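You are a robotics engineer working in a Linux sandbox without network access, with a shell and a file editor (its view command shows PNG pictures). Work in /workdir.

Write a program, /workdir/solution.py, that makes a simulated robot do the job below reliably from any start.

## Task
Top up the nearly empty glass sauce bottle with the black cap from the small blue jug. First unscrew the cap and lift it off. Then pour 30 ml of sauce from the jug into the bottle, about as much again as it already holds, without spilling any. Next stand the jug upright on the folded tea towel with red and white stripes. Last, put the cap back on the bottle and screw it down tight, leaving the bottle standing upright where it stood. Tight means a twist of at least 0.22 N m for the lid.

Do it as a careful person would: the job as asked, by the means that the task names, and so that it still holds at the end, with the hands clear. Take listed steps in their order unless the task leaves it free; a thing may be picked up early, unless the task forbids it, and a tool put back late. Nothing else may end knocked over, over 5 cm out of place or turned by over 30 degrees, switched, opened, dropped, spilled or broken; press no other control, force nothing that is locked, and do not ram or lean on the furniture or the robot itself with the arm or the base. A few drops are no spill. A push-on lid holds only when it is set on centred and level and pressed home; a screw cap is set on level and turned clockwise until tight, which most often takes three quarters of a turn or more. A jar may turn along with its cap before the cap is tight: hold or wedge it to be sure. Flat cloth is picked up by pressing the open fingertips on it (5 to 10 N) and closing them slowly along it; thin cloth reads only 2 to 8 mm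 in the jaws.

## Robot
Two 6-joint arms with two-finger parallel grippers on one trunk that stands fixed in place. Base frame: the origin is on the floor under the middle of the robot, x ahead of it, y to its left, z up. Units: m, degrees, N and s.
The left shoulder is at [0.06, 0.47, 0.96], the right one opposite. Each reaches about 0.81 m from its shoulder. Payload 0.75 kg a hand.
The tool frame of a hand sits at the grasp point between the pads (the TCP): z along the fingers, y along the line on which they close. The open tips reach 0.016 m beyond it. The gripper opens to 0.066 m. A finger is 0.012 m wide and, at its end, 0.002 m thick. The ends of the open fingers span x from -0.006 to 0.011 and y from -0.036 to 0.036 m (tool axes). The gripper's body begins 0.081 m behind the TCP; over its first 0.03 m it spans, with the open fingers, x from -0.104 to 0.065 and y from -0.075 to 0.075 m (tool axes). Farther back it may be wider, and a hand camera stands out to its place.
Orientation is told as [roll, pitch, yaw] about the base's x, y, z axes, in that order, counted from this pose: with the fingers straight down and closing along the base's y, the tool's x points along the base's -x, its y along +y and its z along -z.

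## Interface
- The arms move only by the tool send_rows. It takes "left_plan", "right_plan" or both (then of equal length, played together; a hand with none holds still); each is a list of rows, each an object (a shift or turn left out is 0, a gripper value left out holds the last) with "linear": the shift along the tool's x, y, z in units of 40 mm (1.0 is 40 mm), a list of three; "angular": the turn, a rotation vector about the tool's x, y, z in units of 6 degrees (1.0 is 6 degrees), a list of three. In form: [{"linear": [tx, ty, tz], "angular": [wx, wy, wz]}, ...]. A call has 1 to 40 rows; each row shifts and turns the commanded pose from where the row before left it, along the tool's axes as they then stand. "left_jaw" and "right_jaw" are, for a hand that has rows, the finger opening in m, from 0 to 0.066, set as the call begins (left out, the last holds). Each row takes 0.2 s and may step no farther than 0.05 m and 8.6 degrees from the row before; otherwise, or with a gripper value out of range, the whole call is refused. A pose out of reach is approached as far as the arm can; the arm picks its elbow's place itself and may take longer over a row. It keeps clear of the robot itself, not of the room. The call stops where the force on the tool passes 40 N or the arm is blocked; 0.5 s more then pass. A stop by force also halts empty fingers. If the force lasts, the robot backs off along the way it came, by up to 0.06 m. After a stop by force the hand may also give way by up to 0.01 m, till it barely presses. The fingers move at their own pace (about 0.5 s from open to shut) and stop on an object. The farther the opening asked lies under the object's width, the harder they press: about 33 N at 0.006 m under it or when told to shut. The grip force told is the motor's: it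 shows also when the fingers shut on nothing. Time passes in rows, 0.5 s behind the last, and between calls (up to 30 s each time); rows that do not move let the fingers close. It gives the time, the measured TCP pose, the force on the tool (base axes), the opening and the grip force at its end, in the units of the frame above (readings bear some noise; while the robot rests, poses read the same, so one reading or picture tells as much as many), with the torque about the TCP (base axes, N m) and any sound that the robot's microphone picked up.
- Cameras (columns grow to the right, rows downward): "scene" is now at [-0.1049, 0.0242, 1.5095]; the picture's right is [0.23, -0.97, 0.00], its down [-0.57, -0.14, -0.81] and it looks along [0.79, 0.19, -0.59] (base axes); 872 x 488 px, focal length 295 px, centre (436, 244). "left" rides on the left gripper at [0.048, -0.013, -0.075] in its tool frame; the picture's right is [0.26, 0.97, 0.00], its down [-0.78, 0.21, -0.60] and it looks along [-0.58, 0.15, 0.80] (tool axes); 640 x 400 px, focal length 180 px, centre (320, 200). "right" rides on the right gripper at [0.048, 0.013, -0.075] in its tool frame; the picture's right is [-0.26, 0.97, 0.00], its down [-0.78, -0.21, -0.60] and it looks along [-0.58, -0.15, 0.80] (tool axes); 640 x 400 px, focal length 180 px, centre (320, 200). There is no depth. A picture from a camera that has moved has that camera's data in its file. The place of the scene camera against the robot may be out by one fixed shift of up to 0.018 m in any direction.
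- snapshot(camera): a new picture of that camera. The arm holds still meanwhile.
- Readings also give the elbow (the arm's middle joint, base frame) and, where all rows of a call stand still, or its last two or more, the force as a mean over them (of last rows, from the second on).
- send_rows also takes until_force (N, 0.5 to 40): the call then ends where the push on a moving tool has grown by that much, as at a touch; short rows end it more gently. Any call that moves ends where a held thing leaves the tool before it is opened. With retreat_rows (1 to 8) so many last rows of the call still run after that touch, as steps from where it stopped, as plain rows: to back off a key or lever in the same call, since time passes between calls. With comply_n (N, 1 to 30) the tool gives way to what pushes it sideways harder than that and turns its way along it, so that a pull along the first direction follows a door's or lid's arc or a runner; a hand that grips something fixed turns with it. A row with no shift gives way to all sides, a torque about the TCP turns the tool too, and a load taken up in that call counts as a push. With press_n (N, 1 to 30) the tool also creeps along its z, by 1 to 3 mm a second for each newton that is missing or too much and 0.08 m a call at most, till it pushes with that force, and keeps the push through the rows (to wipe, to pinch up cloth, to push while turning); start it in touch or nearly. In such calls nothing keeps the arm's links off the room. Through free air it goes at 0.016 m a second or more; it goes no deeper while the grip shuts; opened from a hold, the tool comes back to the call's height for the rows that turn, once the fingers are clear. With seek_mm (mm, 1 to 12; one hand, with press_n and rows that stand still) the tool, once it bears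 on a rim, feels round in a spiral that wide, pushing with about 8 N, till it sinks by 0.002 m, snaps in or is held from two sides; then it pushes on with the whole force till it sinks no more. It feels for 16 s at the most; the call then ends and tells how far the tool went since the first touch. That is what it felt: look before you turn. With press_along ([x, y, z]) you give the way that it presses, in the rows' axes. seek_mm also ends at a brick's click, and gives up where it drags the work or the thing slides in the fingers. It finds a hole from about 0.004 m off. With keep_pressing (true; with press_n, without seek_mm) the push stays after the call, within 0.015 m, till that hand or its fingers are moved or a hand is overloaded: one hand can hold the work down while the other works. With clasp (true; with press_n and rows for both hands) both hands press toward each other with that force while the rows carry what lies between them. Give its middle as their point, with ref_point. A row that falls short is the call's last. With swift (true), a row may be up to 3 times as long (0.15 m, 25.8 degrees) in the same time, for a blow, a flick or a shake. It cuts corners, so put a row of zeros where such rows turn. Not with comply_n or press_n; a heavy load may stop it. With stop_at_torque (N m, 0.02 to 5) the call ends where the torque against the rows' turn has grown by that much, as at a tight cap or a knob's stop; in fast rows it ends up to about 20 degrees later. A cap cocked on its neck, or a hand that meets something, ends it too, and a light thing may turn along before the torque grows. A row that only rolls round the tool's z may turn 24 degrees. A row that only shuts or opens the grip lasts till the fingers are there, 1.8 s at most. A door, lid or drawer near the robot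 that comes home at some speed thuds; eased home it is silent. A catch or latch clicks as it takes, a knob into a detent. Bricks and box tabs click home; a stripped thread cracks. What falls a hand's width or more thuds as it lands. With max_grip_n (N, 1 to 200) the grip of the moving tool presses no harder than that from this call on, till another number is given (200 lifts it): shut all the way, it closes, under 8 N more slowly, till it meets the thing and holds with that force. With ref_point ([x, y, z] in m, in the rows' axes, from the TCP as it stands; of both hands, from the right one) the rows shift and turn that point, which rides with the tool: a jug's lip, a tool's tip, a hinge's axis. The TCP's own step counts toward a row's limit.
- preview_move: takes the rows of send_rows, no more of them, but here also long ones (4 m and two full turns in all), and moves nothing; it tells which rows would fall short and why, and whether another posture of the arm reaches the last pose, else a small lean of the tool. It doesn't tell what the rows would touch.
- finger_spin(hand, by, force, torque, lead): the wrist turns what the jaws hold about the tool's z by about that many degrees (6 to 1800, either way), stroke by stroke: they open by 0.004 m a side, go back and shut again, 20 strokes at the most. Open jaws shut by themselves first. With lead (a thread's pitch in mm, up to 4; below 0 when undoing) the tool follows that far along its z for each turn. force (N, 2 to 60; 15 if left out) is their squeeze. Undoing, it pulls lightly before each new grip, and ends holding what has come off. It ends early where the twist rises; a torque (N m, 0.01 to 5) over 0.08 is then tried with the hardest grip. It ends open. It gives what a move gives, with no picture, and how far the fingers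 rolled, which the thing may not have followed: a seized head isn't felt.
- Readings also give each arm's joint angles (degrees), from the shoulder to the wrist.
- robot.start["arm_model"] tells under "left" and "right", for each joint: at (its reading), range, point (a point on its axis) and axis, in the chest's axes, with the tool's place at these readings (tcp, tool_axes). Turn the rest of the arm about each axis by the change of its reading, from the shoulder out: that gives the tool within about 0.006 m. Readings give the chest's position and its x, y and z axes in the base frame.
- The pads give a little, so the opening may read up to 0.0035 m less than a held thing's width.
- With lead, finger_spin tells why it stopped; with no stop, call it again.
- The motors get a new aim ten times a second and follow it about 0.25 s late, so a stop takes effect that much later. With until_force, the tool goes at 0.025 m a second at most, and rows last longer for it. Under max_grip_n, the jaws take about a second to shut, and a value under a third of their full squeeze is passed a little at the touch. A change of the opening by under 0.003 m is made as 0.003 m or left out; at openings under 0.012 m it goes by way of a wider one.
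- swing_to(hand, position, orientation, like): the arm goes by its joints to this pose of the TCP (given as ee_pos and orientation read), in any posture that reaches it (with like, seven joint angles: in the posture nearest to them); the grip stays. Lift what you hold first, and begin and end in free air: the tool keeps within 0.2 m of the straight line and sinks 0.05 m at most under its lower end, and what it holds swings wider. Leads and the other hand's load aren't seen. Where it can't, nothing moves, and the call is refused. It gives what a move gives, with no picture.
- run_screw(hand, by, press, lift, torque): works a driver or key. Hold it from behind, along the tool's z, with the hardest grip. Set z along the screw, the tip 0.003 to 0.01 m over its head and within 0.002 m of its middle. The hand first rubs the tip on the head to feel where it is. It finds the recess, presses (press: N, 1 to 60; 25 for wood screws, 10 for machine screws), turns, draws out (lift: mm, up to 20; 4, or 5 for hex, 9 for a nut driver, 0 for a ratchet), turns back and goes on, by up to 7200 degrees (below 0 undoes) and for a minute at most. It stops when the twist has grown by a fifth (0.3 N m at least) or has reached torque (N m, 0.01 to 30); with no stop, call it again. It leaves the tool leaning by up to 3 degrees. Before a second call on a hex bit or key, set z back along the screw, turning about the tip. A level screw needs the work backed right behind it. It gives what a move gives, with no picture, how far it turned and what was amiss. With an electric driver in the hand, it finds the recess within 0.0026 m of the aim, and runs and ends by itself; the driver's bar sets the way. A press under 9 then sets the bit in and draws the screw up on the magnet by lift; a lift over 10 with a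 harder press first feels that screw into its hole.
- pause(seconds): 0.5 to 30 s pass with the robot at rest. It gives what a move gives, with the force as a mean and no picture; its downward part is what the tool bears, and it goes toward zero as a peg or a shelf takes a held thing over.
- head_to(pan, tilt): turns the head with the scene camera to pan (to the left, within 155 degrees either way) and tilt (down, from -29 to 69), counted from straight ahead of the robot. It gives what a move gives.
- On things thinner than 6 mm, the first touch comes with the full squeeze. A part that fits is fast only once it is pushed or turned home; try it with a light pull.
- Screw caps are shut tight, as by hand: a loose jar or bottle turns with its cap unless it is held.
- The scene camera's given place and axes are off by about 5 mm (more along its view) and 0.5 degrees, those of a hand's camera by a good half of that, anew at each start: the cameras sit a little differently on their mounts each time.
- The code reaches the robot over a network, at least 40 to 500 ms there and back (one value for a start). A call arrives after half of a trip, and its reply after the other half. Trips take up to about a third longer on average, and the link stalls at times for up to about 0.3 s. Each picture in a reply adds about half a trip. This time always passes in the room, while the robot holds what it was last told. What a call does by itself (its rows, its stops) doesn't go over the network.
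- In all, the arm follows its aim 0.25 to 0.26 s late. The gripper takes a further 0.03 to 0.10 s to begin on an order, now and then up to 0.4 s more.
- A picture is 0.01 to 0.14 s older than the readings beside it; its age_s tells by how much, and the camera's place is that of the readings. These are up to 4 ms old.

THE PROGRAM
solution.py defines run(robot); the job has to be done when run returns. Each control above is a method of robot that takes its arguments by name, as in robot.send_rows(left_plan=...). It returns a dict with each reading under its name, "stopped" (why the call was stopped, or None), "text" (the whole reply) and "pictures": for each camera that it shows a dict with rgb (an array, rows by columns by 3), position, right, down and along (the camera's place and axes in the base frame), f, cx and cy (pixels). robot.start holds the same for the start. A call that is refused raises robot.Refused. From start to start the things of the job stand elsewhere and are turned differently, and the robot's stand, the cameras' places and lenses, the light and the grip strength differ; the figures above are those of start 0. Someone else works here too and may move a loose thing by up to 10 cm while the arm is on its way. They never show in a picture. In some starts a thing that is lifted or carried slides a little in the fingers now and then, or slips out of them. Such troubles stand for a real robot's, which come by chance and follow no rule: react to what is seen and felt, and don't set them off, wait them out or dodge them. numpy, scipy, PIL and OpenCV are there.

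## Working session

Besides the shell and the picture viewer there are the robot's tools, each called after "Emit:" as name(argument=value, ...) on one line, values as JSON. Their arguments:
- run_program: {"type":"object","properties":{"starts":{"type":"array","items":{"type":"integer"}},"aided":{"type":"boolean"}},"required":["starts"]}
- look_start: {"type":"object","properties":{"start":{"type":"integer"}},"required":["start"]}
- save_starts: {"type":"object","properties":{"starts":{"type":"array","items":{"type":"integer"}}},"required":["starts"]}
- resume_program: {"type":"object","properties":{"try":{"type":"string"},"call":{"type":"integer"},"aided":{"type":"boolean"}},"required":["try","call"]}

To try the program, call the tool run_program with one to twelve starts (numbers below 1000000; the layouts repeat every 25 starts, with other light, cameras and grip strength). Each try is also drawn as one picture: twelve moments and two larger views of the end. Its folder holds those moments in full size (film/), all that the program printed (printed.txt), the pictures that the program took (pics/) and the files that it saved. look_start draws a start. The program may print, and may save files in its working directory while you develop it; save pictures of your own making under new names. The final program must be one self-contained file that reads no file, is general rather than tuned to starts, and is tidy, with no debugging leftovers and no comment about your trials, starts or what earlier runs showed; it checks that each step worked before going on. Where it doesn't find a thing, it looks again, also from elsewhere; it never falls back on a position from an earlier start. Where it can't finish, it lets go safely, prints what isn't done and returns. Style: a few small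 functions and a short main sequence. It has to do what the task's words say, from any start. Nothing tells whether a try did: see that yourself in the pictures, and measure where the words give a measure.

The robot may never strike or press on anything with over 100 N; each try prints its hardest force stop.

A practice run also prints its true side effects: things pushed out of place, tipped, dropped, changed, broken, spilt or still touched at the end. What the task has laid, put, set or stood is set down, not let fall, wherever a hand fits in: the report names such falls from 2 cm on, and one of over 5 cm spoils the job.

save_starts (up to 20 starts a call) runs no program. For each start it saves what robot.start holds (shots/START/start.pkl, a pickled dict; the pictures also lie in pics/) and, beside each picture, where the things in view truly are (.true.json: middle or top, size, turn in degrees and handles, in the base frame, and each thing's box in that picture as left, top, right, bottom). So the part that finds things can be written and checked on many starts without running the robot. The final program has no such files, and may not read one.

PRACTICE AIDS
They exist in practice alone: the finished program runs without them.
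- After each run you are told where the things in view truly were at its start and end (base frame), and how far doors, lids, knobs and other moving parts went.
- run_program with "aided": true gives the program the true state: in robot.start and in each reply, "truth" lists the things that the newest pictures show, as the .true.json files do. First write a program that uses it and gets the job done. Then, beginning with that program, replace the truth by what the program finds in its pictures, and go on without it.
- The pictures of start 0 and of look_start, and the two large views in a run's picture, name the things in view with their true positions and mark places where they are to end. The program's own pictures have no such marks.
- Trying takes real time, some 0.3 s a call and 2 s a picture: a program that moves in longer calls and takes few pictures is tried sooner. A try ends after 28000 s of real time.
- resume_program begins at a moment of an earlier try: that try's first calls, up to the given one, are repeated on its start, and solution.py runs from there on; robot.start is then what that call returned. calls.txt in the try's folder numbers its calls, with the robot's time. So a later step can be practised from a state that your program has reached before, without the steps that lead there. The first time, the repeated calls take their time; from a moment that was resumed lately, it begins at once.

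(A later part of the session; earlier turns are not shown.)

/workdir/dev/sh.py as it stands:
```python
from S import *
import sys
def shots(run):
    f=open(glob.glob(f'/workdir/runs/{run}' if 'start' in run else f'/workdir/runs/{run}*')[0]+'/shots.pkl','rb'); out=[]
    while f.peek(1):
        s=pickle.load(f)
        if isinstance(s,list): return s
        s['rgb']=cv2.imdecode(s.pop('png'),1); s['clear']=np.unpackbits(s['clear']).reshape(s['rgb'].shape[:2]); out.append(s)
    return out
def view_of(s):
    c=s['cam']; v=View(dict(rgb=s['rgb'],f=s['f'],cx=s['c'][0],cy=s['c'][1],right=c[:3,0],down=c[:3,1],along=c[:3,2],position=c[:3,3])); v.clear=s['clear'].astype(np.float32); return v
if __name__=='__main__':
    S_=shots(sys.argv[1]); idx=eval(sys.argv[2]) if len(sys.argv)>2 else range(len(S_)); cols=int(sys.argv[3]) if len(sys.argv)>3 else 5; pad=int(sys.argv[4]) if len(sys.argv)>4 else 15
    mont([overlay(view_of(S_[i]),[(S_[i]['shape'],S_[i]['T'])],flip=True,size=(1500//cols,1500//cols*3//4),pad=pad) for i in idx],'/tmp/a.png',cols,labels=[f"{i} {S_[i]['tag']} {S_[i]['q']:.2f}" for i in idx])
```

```bash
cd /workdir; cat src/g_job.py
```

```text
# ---------------------------------------------------------------- finding, taking and setting down

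def scene(job):
    return View(job.robot.snapshot(camera='scene')['pictures']['scene'])


def pictures(job):
    """Pictures of the counter: from the head, from the head turned, then from an empty hand."""
    yield scene(job)
    for pan in (32, -12, 10):
        job.robot.head_to(pan=pan, tilt=40)
        yield scene(job)
    for hand in (job.left, job.right):
        if hand.held is None:
            hand.swing(shift(0.38, 0.16 * hand.side, 1.2) @ pointing(-30 * hand.side, 40))
            view = hand.look()
            hand.swing(hand.home)
            yield view


def seek(job, shape, name):
    """Where a thing stands, and the head's picture of the counter."""
    for count, view in enumerate(pictures(job)):
        pose, quality = search(view, shape)
        if find_towel(view)[cells(origin(pose))]:
            pose, quality = best([(pose, quality), search(view, shape, origin(pose) + [0, 0, TOWEL])])
        if quality > 0.27:
            return pose, view if count < 4 else scene(job)
    raise Trouble(f'the {name} is not to be seen on the counter')


def bottle_now(job):
    return bottle_shape(job.level, capped=job.capped)


def approach(hand, shape, guess, least):
    """A first look at a thing from near by."""
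    pose = hand.find(shape, guess, 0.04, 7, 20, least)
    if norm(middle_of(shape, pose) - middle_of(shape, guess)) > 0.055:
        raise Trouble(f'what the {hand.name} hand came for has moved')
    return pose


def take(hand, shape, guess, grip, width, backs, least=0.19):
    """Home in on a thing that is in view and shut on it; grip gives the tool's pose for a pose of the thing."""
    pose = approach(hand, shape, guess, least)
    for back, loose, tilt in zip(backs, (0.015, 0.006), (4, 2)):
        hand.move(grip(pose) @ shift(z=-back), 0.003)
        pose = hand.find(shape, pose, loose, tilt, least=least)
    hand.move(grip(pose), 0.0015, 0.01)
    held = inv(hand.pose) @ pose
    if abs(hand.grip(0) - width) > 0.003:
        raise Trouble(f'the {hand.name} hand did not get a proper hold')
    hand.held = held
    return pose


def grasp(job, hand, shape, seen, grip, width, backs, opening=OPEN):
    """Shut on a thing that the head has seen on the counter; gives its pose by this hand's readings."""
    hand.travel(outlook(hand.side, grip(seen)), opening)
    pose = take(hand, shape, job.drift @ seen, grip, width, backs, 0.22)
    job.drift = at(origin(pose - seen))
    return pose


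def lift_off(hand, shape):
    """Raise a thing a little, and put it back if it does not sit firmly."""
    stood, grasped, width = hand.load, hand.held, hand.opening
    hand.climb(raised(hand.side, hand.pose, steps(0, 0.035, 0.006)))
    hand.check(shape)
    slid = hand.held @ inv(grasped)
    if norm(origin(slid)) > 0.01 or norm(spin(slid)[:2]) > 16 or abs(hand.opening - width) > 0.0025:
        set_down(hand, stood @ inv(hand.held), 0.04)
        raise Trouble(f'what the {hand.name} hand lifted slid in its fingers')


def hoist(job, hand, height):
    rise = COUNTER + job.drift[2, 3] + height - hand.load[2, 3]
    if rise > 0.01:
        hand.climb(raised(hand.side, hand.pose, steps(0, rise, 0.018), 0))


def lower(hand, tool):
    """Sink toward a pose of the tool till the hand no longer follows, and leave its load there."""
    hand.climb(raised(hand.side, tool, steps((hand.pose - tool)[2, 3], 0.035, 0.018)))
    path, lags = inverse(hand.side, raised(hand.side, hand.pose, np.arange(0, -0.1, -0.005))), []
    for step in zip(path, path[1:]):
        hand.follow(step, rest=False)
        lags.append(hand.pose[2, 3] - forward(hand.side, step[1])[2, 3])
        if lags[-1] > min(lags) + 0.008:
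            hand.relax()
            hand.let_go()
            return hand.travel(hand.home)
    raise Trouble(f'the {hand.name} hand finds nothing to set its thing on')


def set_down(hand, tool, height):
    hand.haul(raised(hand.side, tool, height), 0.022, 4.5)
    lower(hand, tool)


def put_down(job, hand):
    """Stand what a hand holds anywhere on the bare counter."""
    hoist(job, hand, 0.22)
    grip = inv(hand.held)
    set_down(hand, job.drift @ plan_anywhere(Survey(scene(job)), hand.side, grip) @ grip, 0.2)


def park(job):
    """Take what the right hand holds out of the head's view of the counter."""
    right = job.right
    if norm(origin(right.load - ASIDE)) > 0.05:
        if right.load[2, 3] < COUNTER + 0.18:
            hoist(job, right, 0.22)
        right.haul(parked(inv(right.held)))


def fetch_by_neck(job):
    """The left hand lifts the shut bottle."""
    shape = bottle_now(job)
    seen, view = seek(job, shape, 'bottle')
    heading, dip = plan_bottle_pick(Survey(view, [(shape, seen)]), seen)
    stood = grasp(job, job.left, shape, seen, lambda pose: upright(pose) @ neck_grip(heading, dip), 0.024, [0.05])
    job.first = job.first or SimpleNamespace(seen=seen, stood=stood, heading=heading, dip=dip)
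    lift_off(job.left, shape)
    hoist(job, job.left, 0.135)


def fetch_by_body(job):
    """The right hand lifts the bottle, anew if that has slid down to its shoulder."""
    if job.right.held is not None and job.right.opening < 0.042:
        job.right.check(bottle_now(job))
        put_down(job, job.right)
    if job.right.held is None:
        shape = bottle_now(job)
        seen, view = seek(job, shape, 'bottle')
        heading = plan_body_pick(Survey(view, [(shape, seen)], jug_posts(job.jug)), seen)
        grasp(job, job.right, shape, seen, lambda pose: upright(pose) @ body_grip(heading), 0.046, (0.085, 0.05))
        lift_off(job.right, shape)
        park(job)


def fetch_jug(job):
    """The right hand lifts the jug by its handle."""
    if job.right.held is None:
        seen, view = seek(job, JUG, 'jug')
        job.side = plan_handle(Survey(view, [(JUG, seen)]), seen)
        grasp(job, job.right, JUG, seen, lambda pose: pose @ handle_grip(job.side), 0.009, (0.06, 0.03), 0.032)
        lift_off(job.right, JUG)
    park(job)


# ---------------------------------------------------------------- the cap

def offer(job):
    """Hold the bottle aslant, its top toward the left hand; gives its shape with the sauce lying level."""
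    right = job.right
    if lean(right.load) < 15:
        right.move(right.holding(STATION, 90), 0.01)
        right.move(right.holding(TILTED, 90))
    shape = bottle_shape(job.level, right.load[2, :3], job.capped)
    right.check(shape[job.capped:])
    return shape


def grip_cap(job, roll):
    """Shut the left hand on the cap, which is on the bottle."""
    left = job.left
    left.swing(TILTED @ cap_grip(roll) @ shift(0.04, 0, -0.09), 0.048)
    shape = offer(job)
    take(left, shape, job.right.load, lambda pose: upright(pose) @ cap_grip(roll), 0.0285, (0.045, 0.022))
    left.check(shape)
    left.held = turn(x=180) @ upright(turn(x=180) @ left.held @ shift(z=0.1558))
    left.cover = [apply(left.held @ shift(z=-0.1558), piece) for piece in CAP]


def withdraw(job):
    """Draw the left hand away from the bottle, with the cap if a light pull shows it loose."""
    left, right = job.left, job.right
    before = inv(right.pose) @ left.pose
    left.follow(left.trace([left.pose @ shift(z=-0.014)], 0.004, 2))
    job.capped = bool((inv(right.pose @ before) @ left.pose)[2, 3] > -0.007 or left.opening < 0.02)
    if job.capped:
        left.relax()
        left.let_go()
    else:
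        left.move(left.pose @ shift(z=-0.05), 0.01, 0.01)


def seat_cap(job, across):
    """Hook the cap's lower edge over the neck, tip it on, and leave it there if the thread takes it."""
    left, right = job.left, job.right

    def over(bottle, ahead, height, tilt):
        return upright(bottle) @ turn(z=90) @ shift(ahead / 1000, across, MOUTH + height / 1000) @ turn(y=tilt) @ inv(left.held)

    def feel(*keys):
        left.follow(left.trace([over(bottle, *key) for key in keys], 0.002, 2), rest=False)
        return [1000 * ((inv(base) @ left.load)[2, 3] - MOUTH) for base in (bottle, right.pose @ link)]

    if lean(right.load) < 15:
        left.swing(over(TILTED, 5, 80, 22))
    shape, bottle = offer(job), right.load
    for height, loose, tilt in ((45, 0.03, 7), (20, 0.008, 3), (12, 0.004, 2)):
        left.move(over(bottle, 5, height, 22), 0.002)
        bottle = left.find(shape, bottle, loose, tilt, least=0.19)
    link = inv(right.pose) @ bottle
    left.move(over(bottle, 5, 10, 22), 0.001)
    touch, rim = feel((5, -6, 22))
    sunk = rim - feel((5, touch + 2, 22), (-6, touch + 1.5, 22), (-5, touch - 4, 0), (-1, touch - 12, 0))[1]
    job.turned = 0
    if sunk > 1:
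        twist(job, -160, step=6, stop_at_torque=0.35)
        left.relax()
    withdraw(job)


def twist(job, to, **options):
    """Turn the cap till the last joint has an angle; gives whether the cap stopped that, and how far it went."""
    start = job.left.joints[5]
    stopped = job.left.roll(to, **options)
    job.turned += start - job.left.joints[5]
    return stopped and job.left.held is not None, start - job.left.joints[5]


def tighten(job):
    """Turn the cap clockwise; gives whether it resisted twice at the same place."""
    for count in range(5):
        stopped, angle = twist(job, -160, step=6, stop_at_torque=0.35)
        if not stopped or (count and angle < 30):
            return stopped
    return False


# ---------------------------------------------------------------- the sauce

FIRST_LEVEL, WANTED, PER_MM, PER_DEGREE = 24, 30, 1.51, 2.15


class Pour:
    """The jug over the open bottle, watched by the left hand. Pictures and the jug are told from the bottle's foot."""

    def __init__(self, job, seen, heading):
        self.job, self.left, self.right, self.heading = job, job.left, job.right, heading
        self.bottle, self.base, self.held = job.drift @ seen, upright(job.drift @ seen), job.right.held

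    @property
    def jug(self):
        return inv(self.base) @ self.right.pose @ self.held

    def steer(self, *stage):
        self.right.move(self.base @ pouring(self.heading, *stage) @ inv(self.held), 0.002, 0.01, 2)

    def look(self, lookout=None):
        """A picture from where the left hand is, or from a lookout."""
        if lookout is not None and norm(origin(upright(self.bottle) @ lookout - self.left.pose)) > 0.015:
            self.left.move(upright(self.bottle) @ lookout, 0.01)
        view = self.left.look()
        if lookout is not None:
            self.bottle = self.left.find(bottle_now(self.job), self.bottle, 0.01, 4, view=view)
        elif fit([view], bottle_now(self.job), self.bottle, self.bottle, [0.001] * 3 + [0.5] * 3)[1] < 0.2:
            raise Trouble('the bottle is no longer under the spout')
        view.pose = inv(upright(self.bottle)) @ view.pose
        return view

    def align(self, lookouts, loose, tilt):
        """Find the jug from two heights, as one picture does not tell how far away it is."""
        views = [self.look(lookout) for lookout in lookouts]
        jug = self.left.find(JUG, self.jug, loose, tilt, tilt, view=views[0])
        depths = np.outer(np.linspace(-0.02, 0.02, 9), views[0].ray(views[0].project(middle_of(JUG, jug))))
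        jug, quality = best(fit(views, JUG, guess, jug, [0.02] * 3 + [10] * 3) for guess in at(depths) @ jug)
        if quality < 0.22:
            raise Trouble('the two pictures of the jug do not agree')
        self.base = at(apply(self.right.pose @ self.held, LIP) - apply(jug, LIP))
        self.held = inv(self.right.pose) @ self.base @ jug

    def track(self, view):
        """Correct the lip's place across the line of sight."""
        lip = apply(self.left.find(JUG, self.jug, 0.005, 2.5, 2.5, view=view), LIP)
        miss, sight = lip - apply(self.jug, LIP), view.ray(view.project(lip))
        miss -= sight * (miss @ sight)
        if norm(miss) > 0.008:
            raise Trouble('the jug has slid in the fingers')
        self.base = at(-miss) @ self.base

    def trickle(self):
        """Tilt the jug bit by bit till the sauce has risen far enough."""
        job, tilt, bottle = self.job, APPROACH[-1][0], inv(upright(self.bottle)) @ self.bottle
        view = self.look()
        error = gauge(view, bottle, job.level - 2) - job.level
        while (missing := WANTED - PER_MM * (job.level - FIRST_LEVEL)) > 1.5:
            tilt += np.clip(0.75 * missing / PER_DEGREE, 0.8, 3.5)
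            if tilt > 88:
                raise Trouble('the jug gives no more sauce')
            self.track(view)
            self.steer(tilt)
            job.robot.pause(seconds=1.5 if missing < 15 else 0.5)
            view = self.look()
            job.level = gauge(view, bottle, job.level + error) - error

    def leave(self):
        """Tilt the jug back, let it drip off, and take both hands away."""
        if self.right.held is not None and lean(self.jug) > 12:
            if lean(self.jug) > 34:
                self.steer(max(lean(self.jug) - 14, 32), 0.003)
                self.job.robot.pause(seconds=1.5)
            self.right.move(ready(self.base, self.heading, inv(self.held)), 0.01)
            park(self.job)
        self.left.travel(self.left.home)


def find_pour(job):
    """Where the open bottle stands, the spout's heading for it, and the left hand's lookouts."""
    seen, view = seek(job, bottle_now(job), 'open bottle')
    return seen, *plan_pour(Survey(view, [(bottle_now(job), seen)]), job.left.eye, seen, job.side)


# ---------------------------------------------------------------- the steps of the job

def lift_bottle(job):
    """take up the bottle"""
    left, right = job.left, job.right
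    if right.held is None:
        if left.held is None:
            fetch_by_neck(job)
        label = -bearing(inv(left.held)[:3, 2])
        left.haul(left.holding(STATION, -55 + np.clip(wrap(-40 - label), -30, 40)))
        right.swing(STATION @ body_grip(90) @ shift(z=-0.12))
        take(right, BOTTLE[2:], left.load, lambda pose: upright(pose) @ body_grip(90), 0.046, [0.06])
        left.let_go(0.1)
        left.swing(left.home)
    right.check(BOTTLE[1:])
    right.haul(parked(inv(right.held)))


def move_jug(job):
    """stand the jug where the right hand can take its handle"""
    left = job.left
    if left.held is None:
        seen, view = seek(job, JUG, 'jug')
        survey = Survey(view, [(JUG, seen)])
        grip, job.jug = plan_jug_move(survey, left.eye, inv(job.right.held), seen)
        job.height = plan_height(survey, grip, seen, job.jug)
        grasp(job, left, JUG, seen, lambda pose: pose @ grip, 0.06, (0.085, 0.055))
        lift_off(left, JUG)
    hoist(job, left, job.height)
    set_down(left, job.drift @ job.jug @ inv(left.held), job.height)
    job.jug, view = seek(job, JUG, 'jug')
    job.side = plan_handle(Survey(view, [(JUG, job.jug)]), job.jug)


def unscrew(job):
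    """unscrew the cap and lift it off"""
    left, right = job.left, job.right
    if job.capped:
        fetch_by_body(job)
        grip_cap(job, 160)
        left.roll(160)
        withdraw(job)
    if job.capped:
        raise Trouble('the cap is still on')
    left.swing(left.home)
    right.move(right.holding(STATION, 90), 0.01)
    right.haul(parked(inv(right.held)))


def stand_bottle(job):
    """stand the open bottle near the jug"""
    right = job.right
    fetch_by_body(job)
    park(job)
    right.check(bottle_now(job))
    job.jug, view = seek(job, JUG, 'jug')
    job.side = plan_handle(Survey(view, [(JUG, job.jug)]), job.jug)
    place, job.heading = plan_stand(Survey(view), job.left.eye, inv(right.held), job.jug, job.side)
    set_down(right, right.holding(at(0.7 * origin(job.drift)) @ place, job.heading), 0.2)
    find_pour(job)


def pour(job):
    """pour 30 ml into the bottle"""
    fetch_jug(job)
    seen, heading, (low, high) = find_pour(job)
    stream = Pour(job, seen, heading)
    try:
        job.left.travel(stream.base @ high)
        stream.bottle = approach(job.left, bottle_now(job), stream.bottle, 0.22)
        job.right.move(ready(stream.base, heading, inv(stream.held)), 0.01)
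        stream.steer(*APPROACH[0])
        stream.align((low, high), 0.03, 10)
        stream.steer(*APPROACH[1])
        stream.align((high, low), 0.008, 4)
        stream.trickle()
    finally:
        stream.leave()


def rest_jug(job):
    """stand the jug on the towel"""
    right = job.right
    fetch_jug(job)
    right.check(JUG)
    bottle, view = seek(job, bottle_now(job), 'open bottle')
    survey = Survey(view, posts=bottle_posts(bottle))
    place = plan_rest(survey, inv(right.held), around(upright(bottle), body_grip(job.heading), BOTTLE_GIRTH))
    tool = job.drift @ place @ inv(right.held)
    right.haul(raised(RIGHT, tool, 0.19), 0.022, 4.5)
    towel = find_towel(scene(job))
    if (towel & survey.towel).any() and (towel & ~survey.towel).sum() > 0.2 * survey.towel.sum():
        raise Trouble('the towel has moved')
    lower(right, tool)
    job.jug, quality = search(scene(job), JUG, origin(place))
    if quality < 0.25 or survey.cloth[cells(origin(job.jug))] < 0.022:
        raise Trouble('the jug does not stand well on the towel')


def screw_on(job):
    """put the cap back on and screw it tight"""
    left = job.left
    fetch_by_body(job)
    if left.held is not None:
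        seat_cap(job, next(job.offsets))
        if not job.capped:
            raise Trouble('the cap did not go onto the neck')
    job.capped = True
    grip_cap(job, -160)
    resisted = tighten(job)
    if resisted and job.turned < 150:
        twist(job, 160)
    withdraw(job)
    if not job.capped or job.turned < (150 if resisted else 600):
        raise Trouble('the cap is not tight')
    left.swing(left.home)


def return_bottle(job):
    """stand the bottle where it stood"""
    left, right, first, shape = job.left, job.right, job.first, bottle_now(job)
    if left.held is None and right.held is None:
        fetch_by_neck(job)
    elif left.held is None:
        right.move(right.holding(STATION, 90), 0.01)
        right.check(shape[1:], 90)
        heading = -55 + np.clip(wrap(bearing(right.load[:3, 0]) - bearing(first.stood[:3, 0]) + first.heading + 55), -30, 40)
        left.swing(shift(z=-0.045) @ STATION @ neck_grip(heading, first.dip) @ shift(z=-0.12), OPEN)
        take(left, shape, right.load, lambda pose: upright(pose) @ neck_grip(heading, first.dip), 0.024, [0.06])
        right.let_go(0.1)
        right.swing(right.home)
        left.check(shape)
    set_down(left, left.holding(upright(first.stood), first.heading), 0.135)
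    bottle, quality = search(scene(job), shape, origin(first.seen))
    if quality < 0.22 or norm(origin(bottle - first.seen)) > 0.03:
        raise Trouble('the bottle does not stand where it stood')


STEPS = [lift_bottle, move_jug, unscrew, stand_bottle, pour, rest_jug, screw_on, return_bottle]


def recover(job):
    """Send the empty hands home, and a hand that has the cap on the bottle."""
    for hand in (job.left, job.right):
        if hand.opening < 0.004 or (job.capped and hand.cover):
            hand.held = None
        if hand.held is None and norm(origin(hand.pose - hand.home)) > 0.04:
            with suppress(Trouble):
                hand.let_go()
            hand.travel(hand.home)


def attempt(step, job):
    """Try a step a few times; gives whether it worked."""
    for _ in range(5):
        try:
            step(job)
            return True
        except (Trouble, job.robot.Refused) as trouble:
            print(f'Trying to {step.__doc__}: {trouble}.')
        with suppress(Trouble, job.robot.Refused):
            recover(job)
    return False


def give_up(job):
    """Stand whatever the hands still hold on the counter."""
    for hand in (job.right, job.left):
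        with suppress(Trouble, job.robot.Refused):
            put_down(job, hand)


def run(robot):
    readings = dict(robot.start)
    job = SimpleNamespace(robot=robot, left=Hand(robot, 'left', readings), right=Hand(robot, 'right', readings),
                          drift=np.eye(4), first=None, level=FIRST_LEVEL, capped=True, turned=0,
                          offsets=cycle((0, 0.0015, -0.0015, 0.003, -0.003)))
    for count, step in enumerate(STEPS):
        if not attempt(step, job):
            give_up(job)
            return print('Not done:', '; '.join(step.__doc__ for step in STEPS[count:]))
    print('Done.')
```

```bash
cd /workdir; cat dev/log.py; echo ------; cat dev/mock.py; echo -----; cat mock.sh; cat dev/logtest.py; cat dev/res.py
```

```text
# ---- development logging
import pickle, time, traceback, sys, base64, copy
np.set_printoptions(suppress=True, linewidth=200, precision=4)
SHOTS, LAST, STATES, SPENT, TIMES = [], {}, {}, {}, []
import builtins; LOGF=open('log.txt','w')
def print(*a,**k):
    builtins.print(*a,file=LOGF,flush=True)
    if str(a[0])[:4] in('Tryi','Not ','Done','call','RESU'): builtins.print(*a)
def thing(name):
    l=[x for x in LAST.get('truth') or [] if x['name']==name and x['centre'][0]<.78]
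    return l[0] if l else None
def true(*names):
    return ' '.join(f"{n[:5]}{np.round(np.array(t['centre'])*1000).astype(int)}y{t.get('yaw')}t{t.get('tilt')}" for n in names or ('hot sauce bottle','cream jug','lid') for t in [thing(n)] if t)
def caller(k=2):
    f=sys._getframe(k); names=[]
    while f and f.f_code.co_name not in ('run','_run'): names.append(f.f_code.co_name); f=f.f_back
    return '/'.join(n for n in names[::-1] if n not in('find','<lambda>','<genexpr>','<listcomp>','attempt','wrapped','take','pick'))
SF=open('shots.pkl','wb'); TRACE=[]
def keep(tag,view,shape,T,q,guess=None,a=()):
    SHOTS.append(0); pickle.dump(dict(tag=tag.split('/')[0],n=LAST['n'],png=cv2.imencode('.png',view.rgb.astype(np.uint8))[1],cam=view.pose,f=view.focal,c=view.centre,clear=np.packbits(view.clear.astype(np.uint8)),T=T,guess=guess,args=a,q=q,shape=[tuple(p) for p in shape],truth=LAST.get('truth'),readings={k:v for k,v in LAST.items() if k[:5] in('left_','right')}),SF); SF.flush()
def nums(k,*names):
    f=sys._getframe(k+1); return {a:round(float(b),1) for a,b in f.f_locals.items() if a in names}
_locate=locate
def locate(view,shape,guess,*a,**k):
    T,q=_locate(view,shape,guess,*a,**k); tag=caller()
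    print(f"[{LAST.get('n')}] #{len(SHOTS)} {tag} q{q:.2f}",((middle_of(shape,T)-middle_of(shape,guess))*1000).round().astype(int),spin(T@inv(guess)).round().astype(int),true() if VERBOSE else '',flush=True)
    keep(tag,view,shape,T,q,guess,a)
    return T,q
_search=search
def search(view,shape,near=None):
    T,q=_search(view,shape,near); tag=caller()
    print(f"[{LAST.get('n')}] #{len(SHOTS)} {tag} scene q{q:.2f}",(T[:2,3]*1000).round(),round(bearing(T[:3,0])),'' if near is None else ((T[:3,3]-near)*1000).round()); keep(tag,view,shape,T,q)
    return T,q
_choose=choose
def choose(what,table,*choices):
    r=_choose(what,table,*choices); print('plan',what,[x[:2,3] if isinstance(x,np.ndarray) else int(x) for x in r],round(table.max(),2)); return r
_withdraw=withdraw
def withdraw(job):
    a=nums(1,'touch','rim','sunk','resisted'); _withdraw(job); print(f"[{LAST['n']}] withdraw",a,'capped',job.capped,'turned',round(job.turned),true())
_relax=Hand.relax
def relax(self):
    print(f"[{LAST['n']}]",caller(),nums(1,'touch','rim','sunk'),(np.array(sys._getframe(1).f_locals.get('lags',[]))*1000).round().astype(int),LAST[self.name+'_ft_force']); _relax(self)
Hand.relax=relax
_twist=twist
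def twist(job,to,**k):
    r=_twist(job,to,**k); print(f"[{LAST['n']}] twist",r[0],round(r[1]),LAST['left_moment']); return r
_gauge=gauge
def gauge(view,bottle,about):
    r=_gauge(view,bottle,about); me=sys._getframe(1).f_locals['self']; print(f"[{LAST['n']}] #{len(SHOTS)} gauge {r:.1f}",nums(1,'tilt','error','missing'),'lean',round(lean(me.jug),1),'lip',(apply(turn(z=-me.heading)@me.jug,LIP)*1000).round(1),true('hot sauce bottle','cream jug')); keep('gauge',view,BOTTLE[1:],bottle,0,me.jug); return r
_align=Pour.align
def align(self,*a):
    b=self.jug; _align(self,*a); print(f"[{LAST['n']}] aligned lip",*[(apply(turn(z=-self.heading)@j,LIP)*1000).round(1) for j in(b,self.jug)],spin(turn(z=-self.heading)@self.jug).round(),true('hot sauce bottle','cream jug'))
Pour.align=align
_look=Pour.look
def look(self,lookout=None):
    v=_look(self,lookout)
    if lookout is not None: keep('stereo',v,JUG,self.jug,0,inv(upright(self.bottle))@self.bottle)
    return v
Pour.look=look
_best=best
def best(fits):
    fits=list(fits); r=_best(fits)
    if sys._getframe(1).f_code.co_name=='align': print('  stereo',np.round([q for _,q in fits],2),(np.array([apply(T,LIP)-apply(r[0],LIP) for T,_ in fits])*1000).round().astype(int)[:,:2].tolist())
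    return r
class Spy:
    def __init__(s,r): s.r=r; s.start=r.start; s.Refused=r.Refused; LAST.update(r.start); LAST['n']=0
    def __getattr__(s,name):
        def call(**k):
            t=time.time(); x=getattr(s.r,name)(**k); SPENT[name]=round(SPENT.get(name,0)+time.time()-t,1); TIMES.append((LAST['n']+1,caller(),round(time.time()-t,1),round(x.get('clock',0)-LAST['clock'],1))); LAST['n']+=1; LAST.update({a:b for a,b in x.items() if a!='pictures'})
            extra=[l[:160] for l in x['text'].split('\n') if any(w in l.lower() for w in('sound','stopped','hear','short'))]
            TRACE.append(dict(n=LAST['n'],name=name,who=caller(),args={a:b for a,b in k.items() if 'plan' not in a},**{a:b for a,b in x.items() if a not in('pictures','text')}))
            if extra: print(f"[{LAST['n']}]",caller(),extra)
            return x
        return call
_grip=Hand.grip
def grip(self,opening):
    w=_grip(self,opening); print(f"[{LAST['n']}]",caller(),self.name,'grip',w,true()); return w
Hand.grip=grip
VERBOSE=False; RESUME=None; UNTIL=None
def save(job,name):
    d={k:v for k,v in vars(job).items() if k not in('robot','left','right')}
    for h in (job.left,job.right): d[h.name]={k:v for k,v in vars(h).items() if k not in('robot','readings')}
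    STATES[name]=(LAST['n'],copy.deepcopy(d),dict(job.left.readings,pictures=None,text=None)); print('== ',name,'at call',LAST['n'],flush=True)
def wrapped(step):
    def wrapped(job):
        if UNTIL==step.__name__: save(job,UNTIL); raise SystemExit
        save(job,step.__name__); return step(job)
    wrapped.__name__=step.__name__; wrapped.__doc__=step.__doc__
    return wrapped
_run=run
def run(robot):
    global STEPS
    t0=time.time(); spy=Spy(robot)
    STEPS=[wrapped(s) for s in STEPS]
    try:
        if RESUME:
            name,(n,d,readings)=pickle.loads(base64.b64decode(RESUME)); LAST['n']=n; readings.update(robot.start)
            job=SimpleNamespace(**d,robot=spy)
            for side in ('left','right'):
                h=Hand.__new__(Hand); vars(h).update(d[side],robot=spy,readings=readings); setattr(job,side,h)
            if 'experiment' in globals(): experiment(job)
            else:
                for step in STEPS[[s.__name__ for s in STEPS].index(name):]: step(job)
        else: _run(spy)
    except SystemExit: pass
    except Exception: traceback.print_exc(file=LOGF); builtins.print(traceback.format_exc()[-300:])
    finally:
        open('times.txt','w').write('\n'.join(' '.join(map(str,t)) for t in TIMES)); pickle.dump(TRACE,open('trace.pkl','wb')); pickle.dump(STATES,open('states.pkl','wb')); print('calls',LAST['n'],'clock',LAST['clock'],'real',round(time.time()-t0),SPENT,'cpu',round(time.process_time()),'MB',__import__('resource').getrusage(0).ru_maxrss//1000,time.strftime('%T',time.gmtime(t0)))
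------
import sys,os,json,pickle,time
from PIL import Image
for _f in ('a_geom','b_vis','c_fit','d_scene','e_hand','f_plan','g_job'): exec(compile(open(f'/workdir/src/{_f}.py').read(),f'/workdir/src/{_f}.py','exec'))
from scipy.spatial import cKDTree
from scipy.spatial.transform import Rotation
np.set_printoptions(suppress=True,linewidth=200,precision=3)
PLAY=PLAY*0; SAG=SAG*0
V='-v' in sys.argv
def load(f):
    d=json.load(open(f[:-4]+'.json')); d['rgb']=np.array(Image.open(f).convert('RGB')); return d
def dense(lo,hi,n=12): 
    g=[np.linspace(a,b,max(2,int(abs(b-a)/n)+2)) for a,b in zip(lo,hi)]; return np.array(list(product(*g)))/1000
BODY=np.vstack([dense((-26,-75,-111),(27,75,-81)),dense((40,-25,-92),(62,25,-72)),dense((-110,-21,-140),(-70,21,-95)),dense((-70,-21,-125),(40,21,-85)),dense((-35,-35,-240),(35,35,-111))])
def fingers(w): return np.vstack([apply(shift(y=s*w/2),dense((-a,s*b,z0),(a,s*c,z1),8)) for s in(1,-1) for a,b,c,z0,z1 in((6,0,3,0,16),(12,2,12,-20,0),(22,5,26,-72,-25))])
PTS={'bottle':np.vstack([circle(z,np.interp(z,[0,84,110,134,168],[24,24,19.5,12,12]),AROUND[::2]) for z in np.arange(0,169,4)]),
 'jug':np.vstack([(1-t)*p[:48]+t*p[48:] for p in JUG_BODY for t in (0,.25,.5,.75,1)]+JUG_HANDLE+[circle(0,15)]),'cap':np.vstack([circle(z,14.6,AROUND[::2]) for z in (156,163,171)])}
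class Mock:
    class Refused(Exception): pass
    def __init__(m,s):
        m.s=s; t=json.load(open(f'/workdir/shots/{s}/pics/000_scene.true.json'))['things']; g=lambda n:[x for x in t if x['name']==n][0]
        b,j,w=g('hot sauce bottle'),g('cream jug'),g('folded tea towel'); m.start=pickle.load(open(f'/workdir/shots/{s}/start.pkl','rb'))
        m.T={'bottle':shift(*b['centre'][:2],.915)@turn(z=b['yaw']-90),'jug':shift(*j['centre'][:2],.915)@turn(z=j['yaw']+180)@shift(.018)}; m.T['cap']=m.T['bottle'].copy(); m.T0=dict(m.T)
        m.towel=shift(*w['centre'][:2],.915)@turn(z=w['yaw']); S=[]
        for x in t:
            if x['name'] in('date stamp','empty seltzer can','empty carton','folded tea towel','dirty plate'): S.append((x['name'][-5:],apply(shift(*x['centre'])@turn(z=x['yaw']),dense(-500*np.array(x['size']),500*np.array(x['size']),8))))
            if x['name']=='can crusher ram':
                S.append(('crusher',dense((-50,-50,0),(50,50,300))+[*x['centre'][:2],.915]))
                S+=[('carton',dense((-48,-48,0),(48,48,235))+[x['centre'][0]+.072,x['centre'][1]-.4-.115*k,.915]) for k in range(3)]
        m.static=[(n,cKDTree(p)) for n,p in S]
        m.pic=load(f'/workdir/shots/{s}/pics/000_scene.png'); B,J=pickle.load(open(f'/workdir/shots/{s}/found.pkl','rb')); m.off=(B-m.T['bottle'])[:3,3]; v=View(m.pic)
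        mask=cv2.dilate(sum(v.silhouette([x for part in sh for x in part[0]],shift(*m.off)@T) for sh,T in((BOTTLE,m.T['bottle']),(JUG,m.T['jug']))),disc(3)); m.bare=cv2.inpaint(m.pic['rgb'],(mask>0).astype(np.uint8),3,cv2.INPAINT_TELEA)
        m.cmd={n:shift(.3004,.47*k,1.158)@turn(y=180) for n,k in(('left',1),('right',-1))}; m.at=dict(m.cmd); m.w={'left':.066,'right':.066}; m.hold={'left':None,'right':None}
        m.on=True; m.thread=280; m.level=24; m.near={}; m.clock=0; m.calls=0; m.step=''; m.lee={}; m.start.update(m.read())
    def read(m):
        d={'stopped':None}
        for n in m.cmd:
            y,p,r=Rotation.from_matrix((m.at[n]@turn(y=180))[:3,:3]).as_euler('ZYX',True); d.update({n+'_ee_pos':m.at[n][:3,3],n+'_orientation':[r,p,y],n+'_grip_width':m.w[n],n+'_moment':0})
        return d
    def head_to(m,**k): pass
    def pause(m,seconds): m.clock+=seconds
    def snapshot(m,camera):
        m.clock+=1
        if camera!='scene': return {'pictures':{camera:m.start['pictures'][camera]}}
        p=dict(m.pic,rgb=m.bare.copy()); v=View(p); held=[h[0] for h in m.hold.values() if h]
        if 'jug' not in held: p['rgb'][v.silhouette(JUG_BODY+JUG_HANDLE,shift(*m.off)@m.T['jug'])>0]=(40,80,180)
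        if 'bottle' not in held: p['rgb'][v.silhouette(BOTTLE[3].pieces+BOTTLE[4].pieces,shift(*m.off)@m.T['bottle'])>0]=(150,30,20)
        return {'pictures':{'scene':p}}
    def note(m,key,d,who):
        key=(m.step,key)
        if not who.split('/')[-1].startswith('grip') and d<m.near.get(key,(9,))[0]: m.near[key]=(d,who)
    def send_rows(m,**k):
        n='left' if 'left_plan' in k else 'right'; o='right' if n=='left' else 'left'; side=1 if n=='left' else -1; jaw=k.get(n+'_jaw'); m.calls+=1; stopped=None; m.clock+=.8
        f=sys._getframe(1); names=[]
        while f.f_code.co_name not in('attempt','run'): names.append(f.f_code.co_name); f=f.f_back
        who='/'.join(x for x in names[-2::-1] if x not in('send','follow','wrapped'))+str(m.calls)
        if jaw: m.w[n]=jaw; m.hold[n]=None
        elif jaw==0:
            tcp=m.at[n][:3,3]; name=min(m.T,key=lambda x:norm(apply(m.T[x],PTS[x])-tcp,axis=1).min()); p=apply(inv(m.T[name]),tcp); name=name if name=='jug' else 'cap' if p[2]>.165 else 'bottle'; m.hold[n]=(name,inv(m.at[n])@m.T[name])
            m.w[n]={'cap':.0286,'bottle':.046 if p[2]<.1 else .024,'jug':.009 if p[0]<-.045 else .06}[name]
        for row in k[n+'_plan']:
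            q0=inverse(side,m.at[n]); m.clock+=.2; a=np.array(row.get('angular',[0,0,0]))*6; m.cmd[n]=m.cmd[n]@shift(*np.array(row.get('linear',[0,0,0]))*.04)@turn(*a); m.at[n]=m.cmd[n]; h=m.hold[n]
            if h and h[0]=='cap':
                c=inv(m.T['bottle'])@m.at[n]@h[1]; r=np.hypot(*apply(c,[0,0,.1558])[:2])
                if 'roll' in names and r<.004:
                    m.thread=np.clip(m.thread+a[2],-10,999); m.on=m.thread>0
                    if m.thread>280 and a[2]>0: stopped='torque'
                low=apply(c,[0,0,.1558])[2]; floor=.1665 if lean(c)>5 else .1585
                if m.on: m.at[n]=shift(*m.T['bottle'][:3,2]*(.1558-low))@m.at[n]
                elif r<.02 and low<floor: m.at[n]=shift(*m.T['bottle'][:3,2]*(floor-low))@m.at[n]
            elif h:
                T=m.at[n]@h[1]; q=apply(inv(m.towel),T[:3,3]); floor=.932 if abs(q[0])<.083 and abs(q[1])<.108 else .915
                if T[2,3]<floor: m.at[n]=shift(z=floor-T[2,3])@m.at[n]
            if h: m.T[h[0]]=m.at[n]@h[1]
            if m.on and not(m.hold['left'] and m.hold['left'][0]=='cap'): m.T['cap']=m.T['bottle']
            q=inverse(side,m.at[n]); e=np.r_[q-LOWEST,HIGHEST-q]; key=(m.step,n[0]+str(e.argmin()%6+1))
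            if e.min()<m.lee.get(key,(1e9,))[0]: m.lee[key]=(e.min(),who)
            if q[2]<m.lee.get((m.step,n[0]+'elbow'),(1e9,))[0]+40: m.lee[(m.step,n[0]+'elbow')]=(q[2]-40,who)
            dq=q-q0; need=62 if h and h[0]=='jug' else 47 if h and h[0]=='bottle' else 41
            if dq[1]*dq[2]<0 and min(abs(dq[1:3]))>.05 and q[2]-need<m.lee.get((m.step,n[0]+'both'),(1e9,))[0]: m.lee[(m.step,n[0]+'both')]=(q[2]-need,who)
            m.level=max(m.level,24+(lean(m.T['jug'])-45)*2.15/1.51)
            def cloud(n):
                s=1 if n=='left' else -1; a,b=inverse(s,m.at[n])[:2]; el=(at(root(s))@turn(z=-s*a)@turn(y=b+CRANK)@shift(z=UPPER_ARM))[:3,3]; wr=apply(m.at[n],[0,0,-WRIST])
                return np.vstack([apply(m.at[n],BODY)]+[el+t*(wr-el)+np.vstack([np.eye(3),-np.eye(3)])*.04 for t in np.linspace(0,1,9)]),apply(m.at[n],fingers(m.w[n]))
            body,fing=cloud(n); mine=[(n[0].upper(),body),(n[0]+'fing',fing)]+([(h[0],apply(m.T[h[0]],PTS[h[0]]))] if h else [])
            others=m.static+[(o[0].upper(),cKDTree(np.vstack(cloud(o))))]+[(x,cKDTree(apply(m.T[x],PTS[x]))) for x in m.T if not(h and h[0]==x) and not(x=='cap' and m.on)]
            for a_,P in mine:
                if a_ not in m.T or not{'lower','lift_off','hoist'}&set(names): m.note(a_+'-counter',P[P[:,0]>.27,2].min(initial=9)-.915,who)
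                for b_,tree in others:
                    if {a_,b_}=={'cap','bottle'} or (b_ in 'LR' and a_ in m.T and m.hold[o] and 'jug' not in (a_,m.hold[o][0])) or (a_,b_)==('jug','towel') and 'lower' in names: continue
                    if a_[1:]=='fing' and b_ in m.T and ({'take','let_go','roll','withdraw','seat_cap'}&set(names) or h and h[0]=='cap' and m.on): continue
                    m.note(a_+'-'+b_,tree.query(P,distance_upper_bound=.05)[0].min(),who)
            if stopped: m.cmd[n]=m.at[n]; break
        return dict(m.read(),stopped=stopped)
def which(shape): return M.T['jug' if shape[0].colour=='blue' else 'bottle']
def framed(view): return inv(upright(M.T['bottle'])) if view.pose[2,3]<.6 else np.eye(4)
def visible(view,shape,T):
    o=[(len(P),sample(view.clear,view.project(P)[None]).sum()) for _,P,_ in outlines(view,shape,T,3) if len(P)]; return sum(b for a,b in o)/max(1,sum(a for a,b in o))
def locate(view,shape,*a):
    T=framed(view)@which(shape); key=(M.step,shape[0].colour=='blue',sys._getframe(2).f_code.co_name); v=visible(view,shape,T); M.vis[key]=min(M.vis.get(key,1),v)
    if key[2] in('track','align'): M.vis[key+('lip',)]=min(M.vis.get(key+('lip',),1),sample(view.clear,view.project(apply(T,LIP))[None,None])[0,0])
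    return T,.5
def search(view,shape,near=None): return shift(*M.off)@which(shape),.5
def fit(views,shape,*a):
    if len(views)>1: M.vis[(M.step,True,'second')]=min(M.vis.get((M.step,True,'second'),1),visible(views[1],shape,framed(views[1])@which(shape)))
    return framed(views[0])@which(shape),.5
_gauge=gauge
def gauge(v,b,a): _gauge(v,b,a); return M.level
def find_eye(view,tool,opening): return tool@{1:put(turn(-31.14,-23.99,72.45),np.array([.0482,-.0128,-.0747])),-1:put(turn(-25.67,-33.38,100.81),np.array([.0482,.0128,-.0747]))}[int(np.sign(tool[1,3]))]
_choose,_attempt,_print=choose,attempt,print
def choose(what,table,*choices):
    r=_choose(what,table,*choices); t=f"{what.split()[0][:5]}{what.split()[-1][:3]}={table.max():.2f}"+(str([int(x) for x in r]).replace(' ','') if what=='pour' else '')
    if t not in PL and (table.max()<.6 or what=='pour'): PL.append(t)
    if V: _print('plan',what,[x[:2,3] if isinstance(x,np.ndarray) else x for x in r],table.max())
    return r
_ph=plan_height
def plan_height(s,g,a,b):
    h=_ph(s,g,a,b); PL.append(f'jug{b[:2,3].round(2)}h{h}'); return h
def attempt(step,job): M.step=step.__name__; return _attempt(step,job)
def print(*a):
    if V or a[0][:3] in('Try','Not') and a[0] not in PL0: _print(*a); PL0.append(a[0])
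if os.environ.get('EXTRA'): exec(os.environ['EXTRA'])
for s in eval(sys.argv[1]):
    M=Mock(s); M.vis={}; PL=[]; PL0=[]; t0=time.time(); run(M)
    d=inv(M.T0['bottle'])@M.T['bottle']
    _print(f'== {s} calls {M.calls} clock {M.clock:.0f} {time.time()-t0:.0f}s off {norm(d[:3,3])*1000:.0f} yaw {spin(d)[2]:.0f}',*PL)
    _print('   ',*[f'{k[0]}:{k[1]}={v[0]*1000:.0f}({v[1]})' for k,v in M.near.items() if v[0]<.018 and k[1] not in('jug-bottle','lfing-R') or v[0]<.004],*[f'{k[0]}:{k[1]}={v[0]:.0f}deg({v[1]})' for k,v in M.lee.items() if v[0]<-1],
      *[f'vis{k[0][:4]}{"J" if k[1] else "B"}{"".join(k[2:])}={v:.2f}' for k,v in M.vis.items() if v<(.04 if k[0]=='pour' else .2)],flush=True)
-----
export OMP_NUM_THREADS=1 OPENBLAS_NUM_THREADS=1; cd /workdir; R=${1:-"range(25)"}; (python3 dev/mock.py "list($R)[::2]" > /tmp/m0 2>&1 & python3 dev/mock.py "list($R)[1::2]" > /tmp/m1 2>&1; wait); cat /tmp/m0 /tmp/m1 | grep -v '^ *$' | sed -E 's/calls [0-9]+ clock [0-9]+//; s/(trickle|fetch_[a-z_]*)\///g'
def _wrap(name):
    f=getattr(Mock,name)
    def g(m,**k):
        r=f(m,**k) or {}; r.update(text='',clock=m.clock,left_ft_force=[0,0,0],right_ft_force=[0,0,0]); return r
    setattr(Mock,name,g)
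for _n in('send_rows','snapshot','pause','head_to'): _wrap(_n)
_i=Mock.__init__
def _init(m,s): _i(m,s); m.start['clock']=0
Mock.__init__=_init
exec(compile(open('/workdir/dev/log.py').read().replace('_choose','_choose2').replace('_gauge','_gauge2'),'log','exec'))
import sys,glob,pickle,base64
S=pickle.load(open(glob.glob(f'/workdir/runs/{sys.argv[1]}*')[0]+'/states.pkl','rb')); n=sys.argv[2]
open('/workdir/solution.py','a').write(f"RESUME={base64.b64encode(pickle.dumps((n,S[n])))!r}\n"+(f"UNTIL={sys.argv[3]!r}\n" if len(sys.argv)>3 else ''))
print('resume at call',S[n][0])
```

```bash
cd /workdir; ls runs | tail -14; d=$(ls -d runs/032*_0* runs/032* | head -1); echo $d; ls $d; cat dev/gj.py
```

```text
031_start3
031_start5
032_start0
032_start10
032_start12
032_start15
032_start16
032_start21
032_start3
032_start34
032_start39
032_start47
032_start6
032_start7
runs/032_start0
calls.txt
film
film.png
log.txt
pics
printed.txt
shots.pkl
solution.py
states.pkl
times.txt
trace.pkl
from sh import *
import S as S0,time
S0.SL,S0.GA=float(sys.argv[1]),float(sys.argv[2])
D=pickle.load(open('/tmp/gauges.pkl','rb'))
def strip(v,lv):
    facing=bearing(origin(v.pose)); levels=np.arange(64,14,-.25); wall=np.array([circle(l,21.5,facing+180+np.linspace(70,-70,130)) for l in levels])
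    im=(np.clip(sample(v.rgb,v.project(wall))/255*1.3,0,1)**.7*255).astype(np.uint8); y=int((64-lv)*4)
    for x in(0,60,120): cv2.line(im,(x,y),(x+9,y),(0,255,0))
    im[:,-1]=255; im[-1]=255; return im
rows=[]
for k,G in D.items():
    A=[s for s in shots('032_start'+k) if s['tag']=='stereo' and s['n']<G[0]['n']][-1]; first=view_of(A); label=bearing(G[0]['T'][:3,0]); out=[]; ims=[]
    for s in G[:11]:
        v=view_of(s); t=time.process_time(); noise=register(v,first); lv=gauge(v,first,label,24,noise); t1=time.process_time(); J,q=fit([v],JUG,s['guess'],s['guess'],[.005]*3+[2.5]*3); t2=time.process_time()
        out.append(f"{s['true']}:{lv:.1f}({q:.2f})"); ims.append(strip(v,lv))
    print(k,*out,v.centre-first.centre,noise.round(2),round(t1-t,2),round(t2-t1,2)); rows.append(np.hstack(ims))
Image.fromarray(np.vstack(rows)).save('/tmp/a.png')ls: cannot access 'runs/032*_0*': No such file or directory
```

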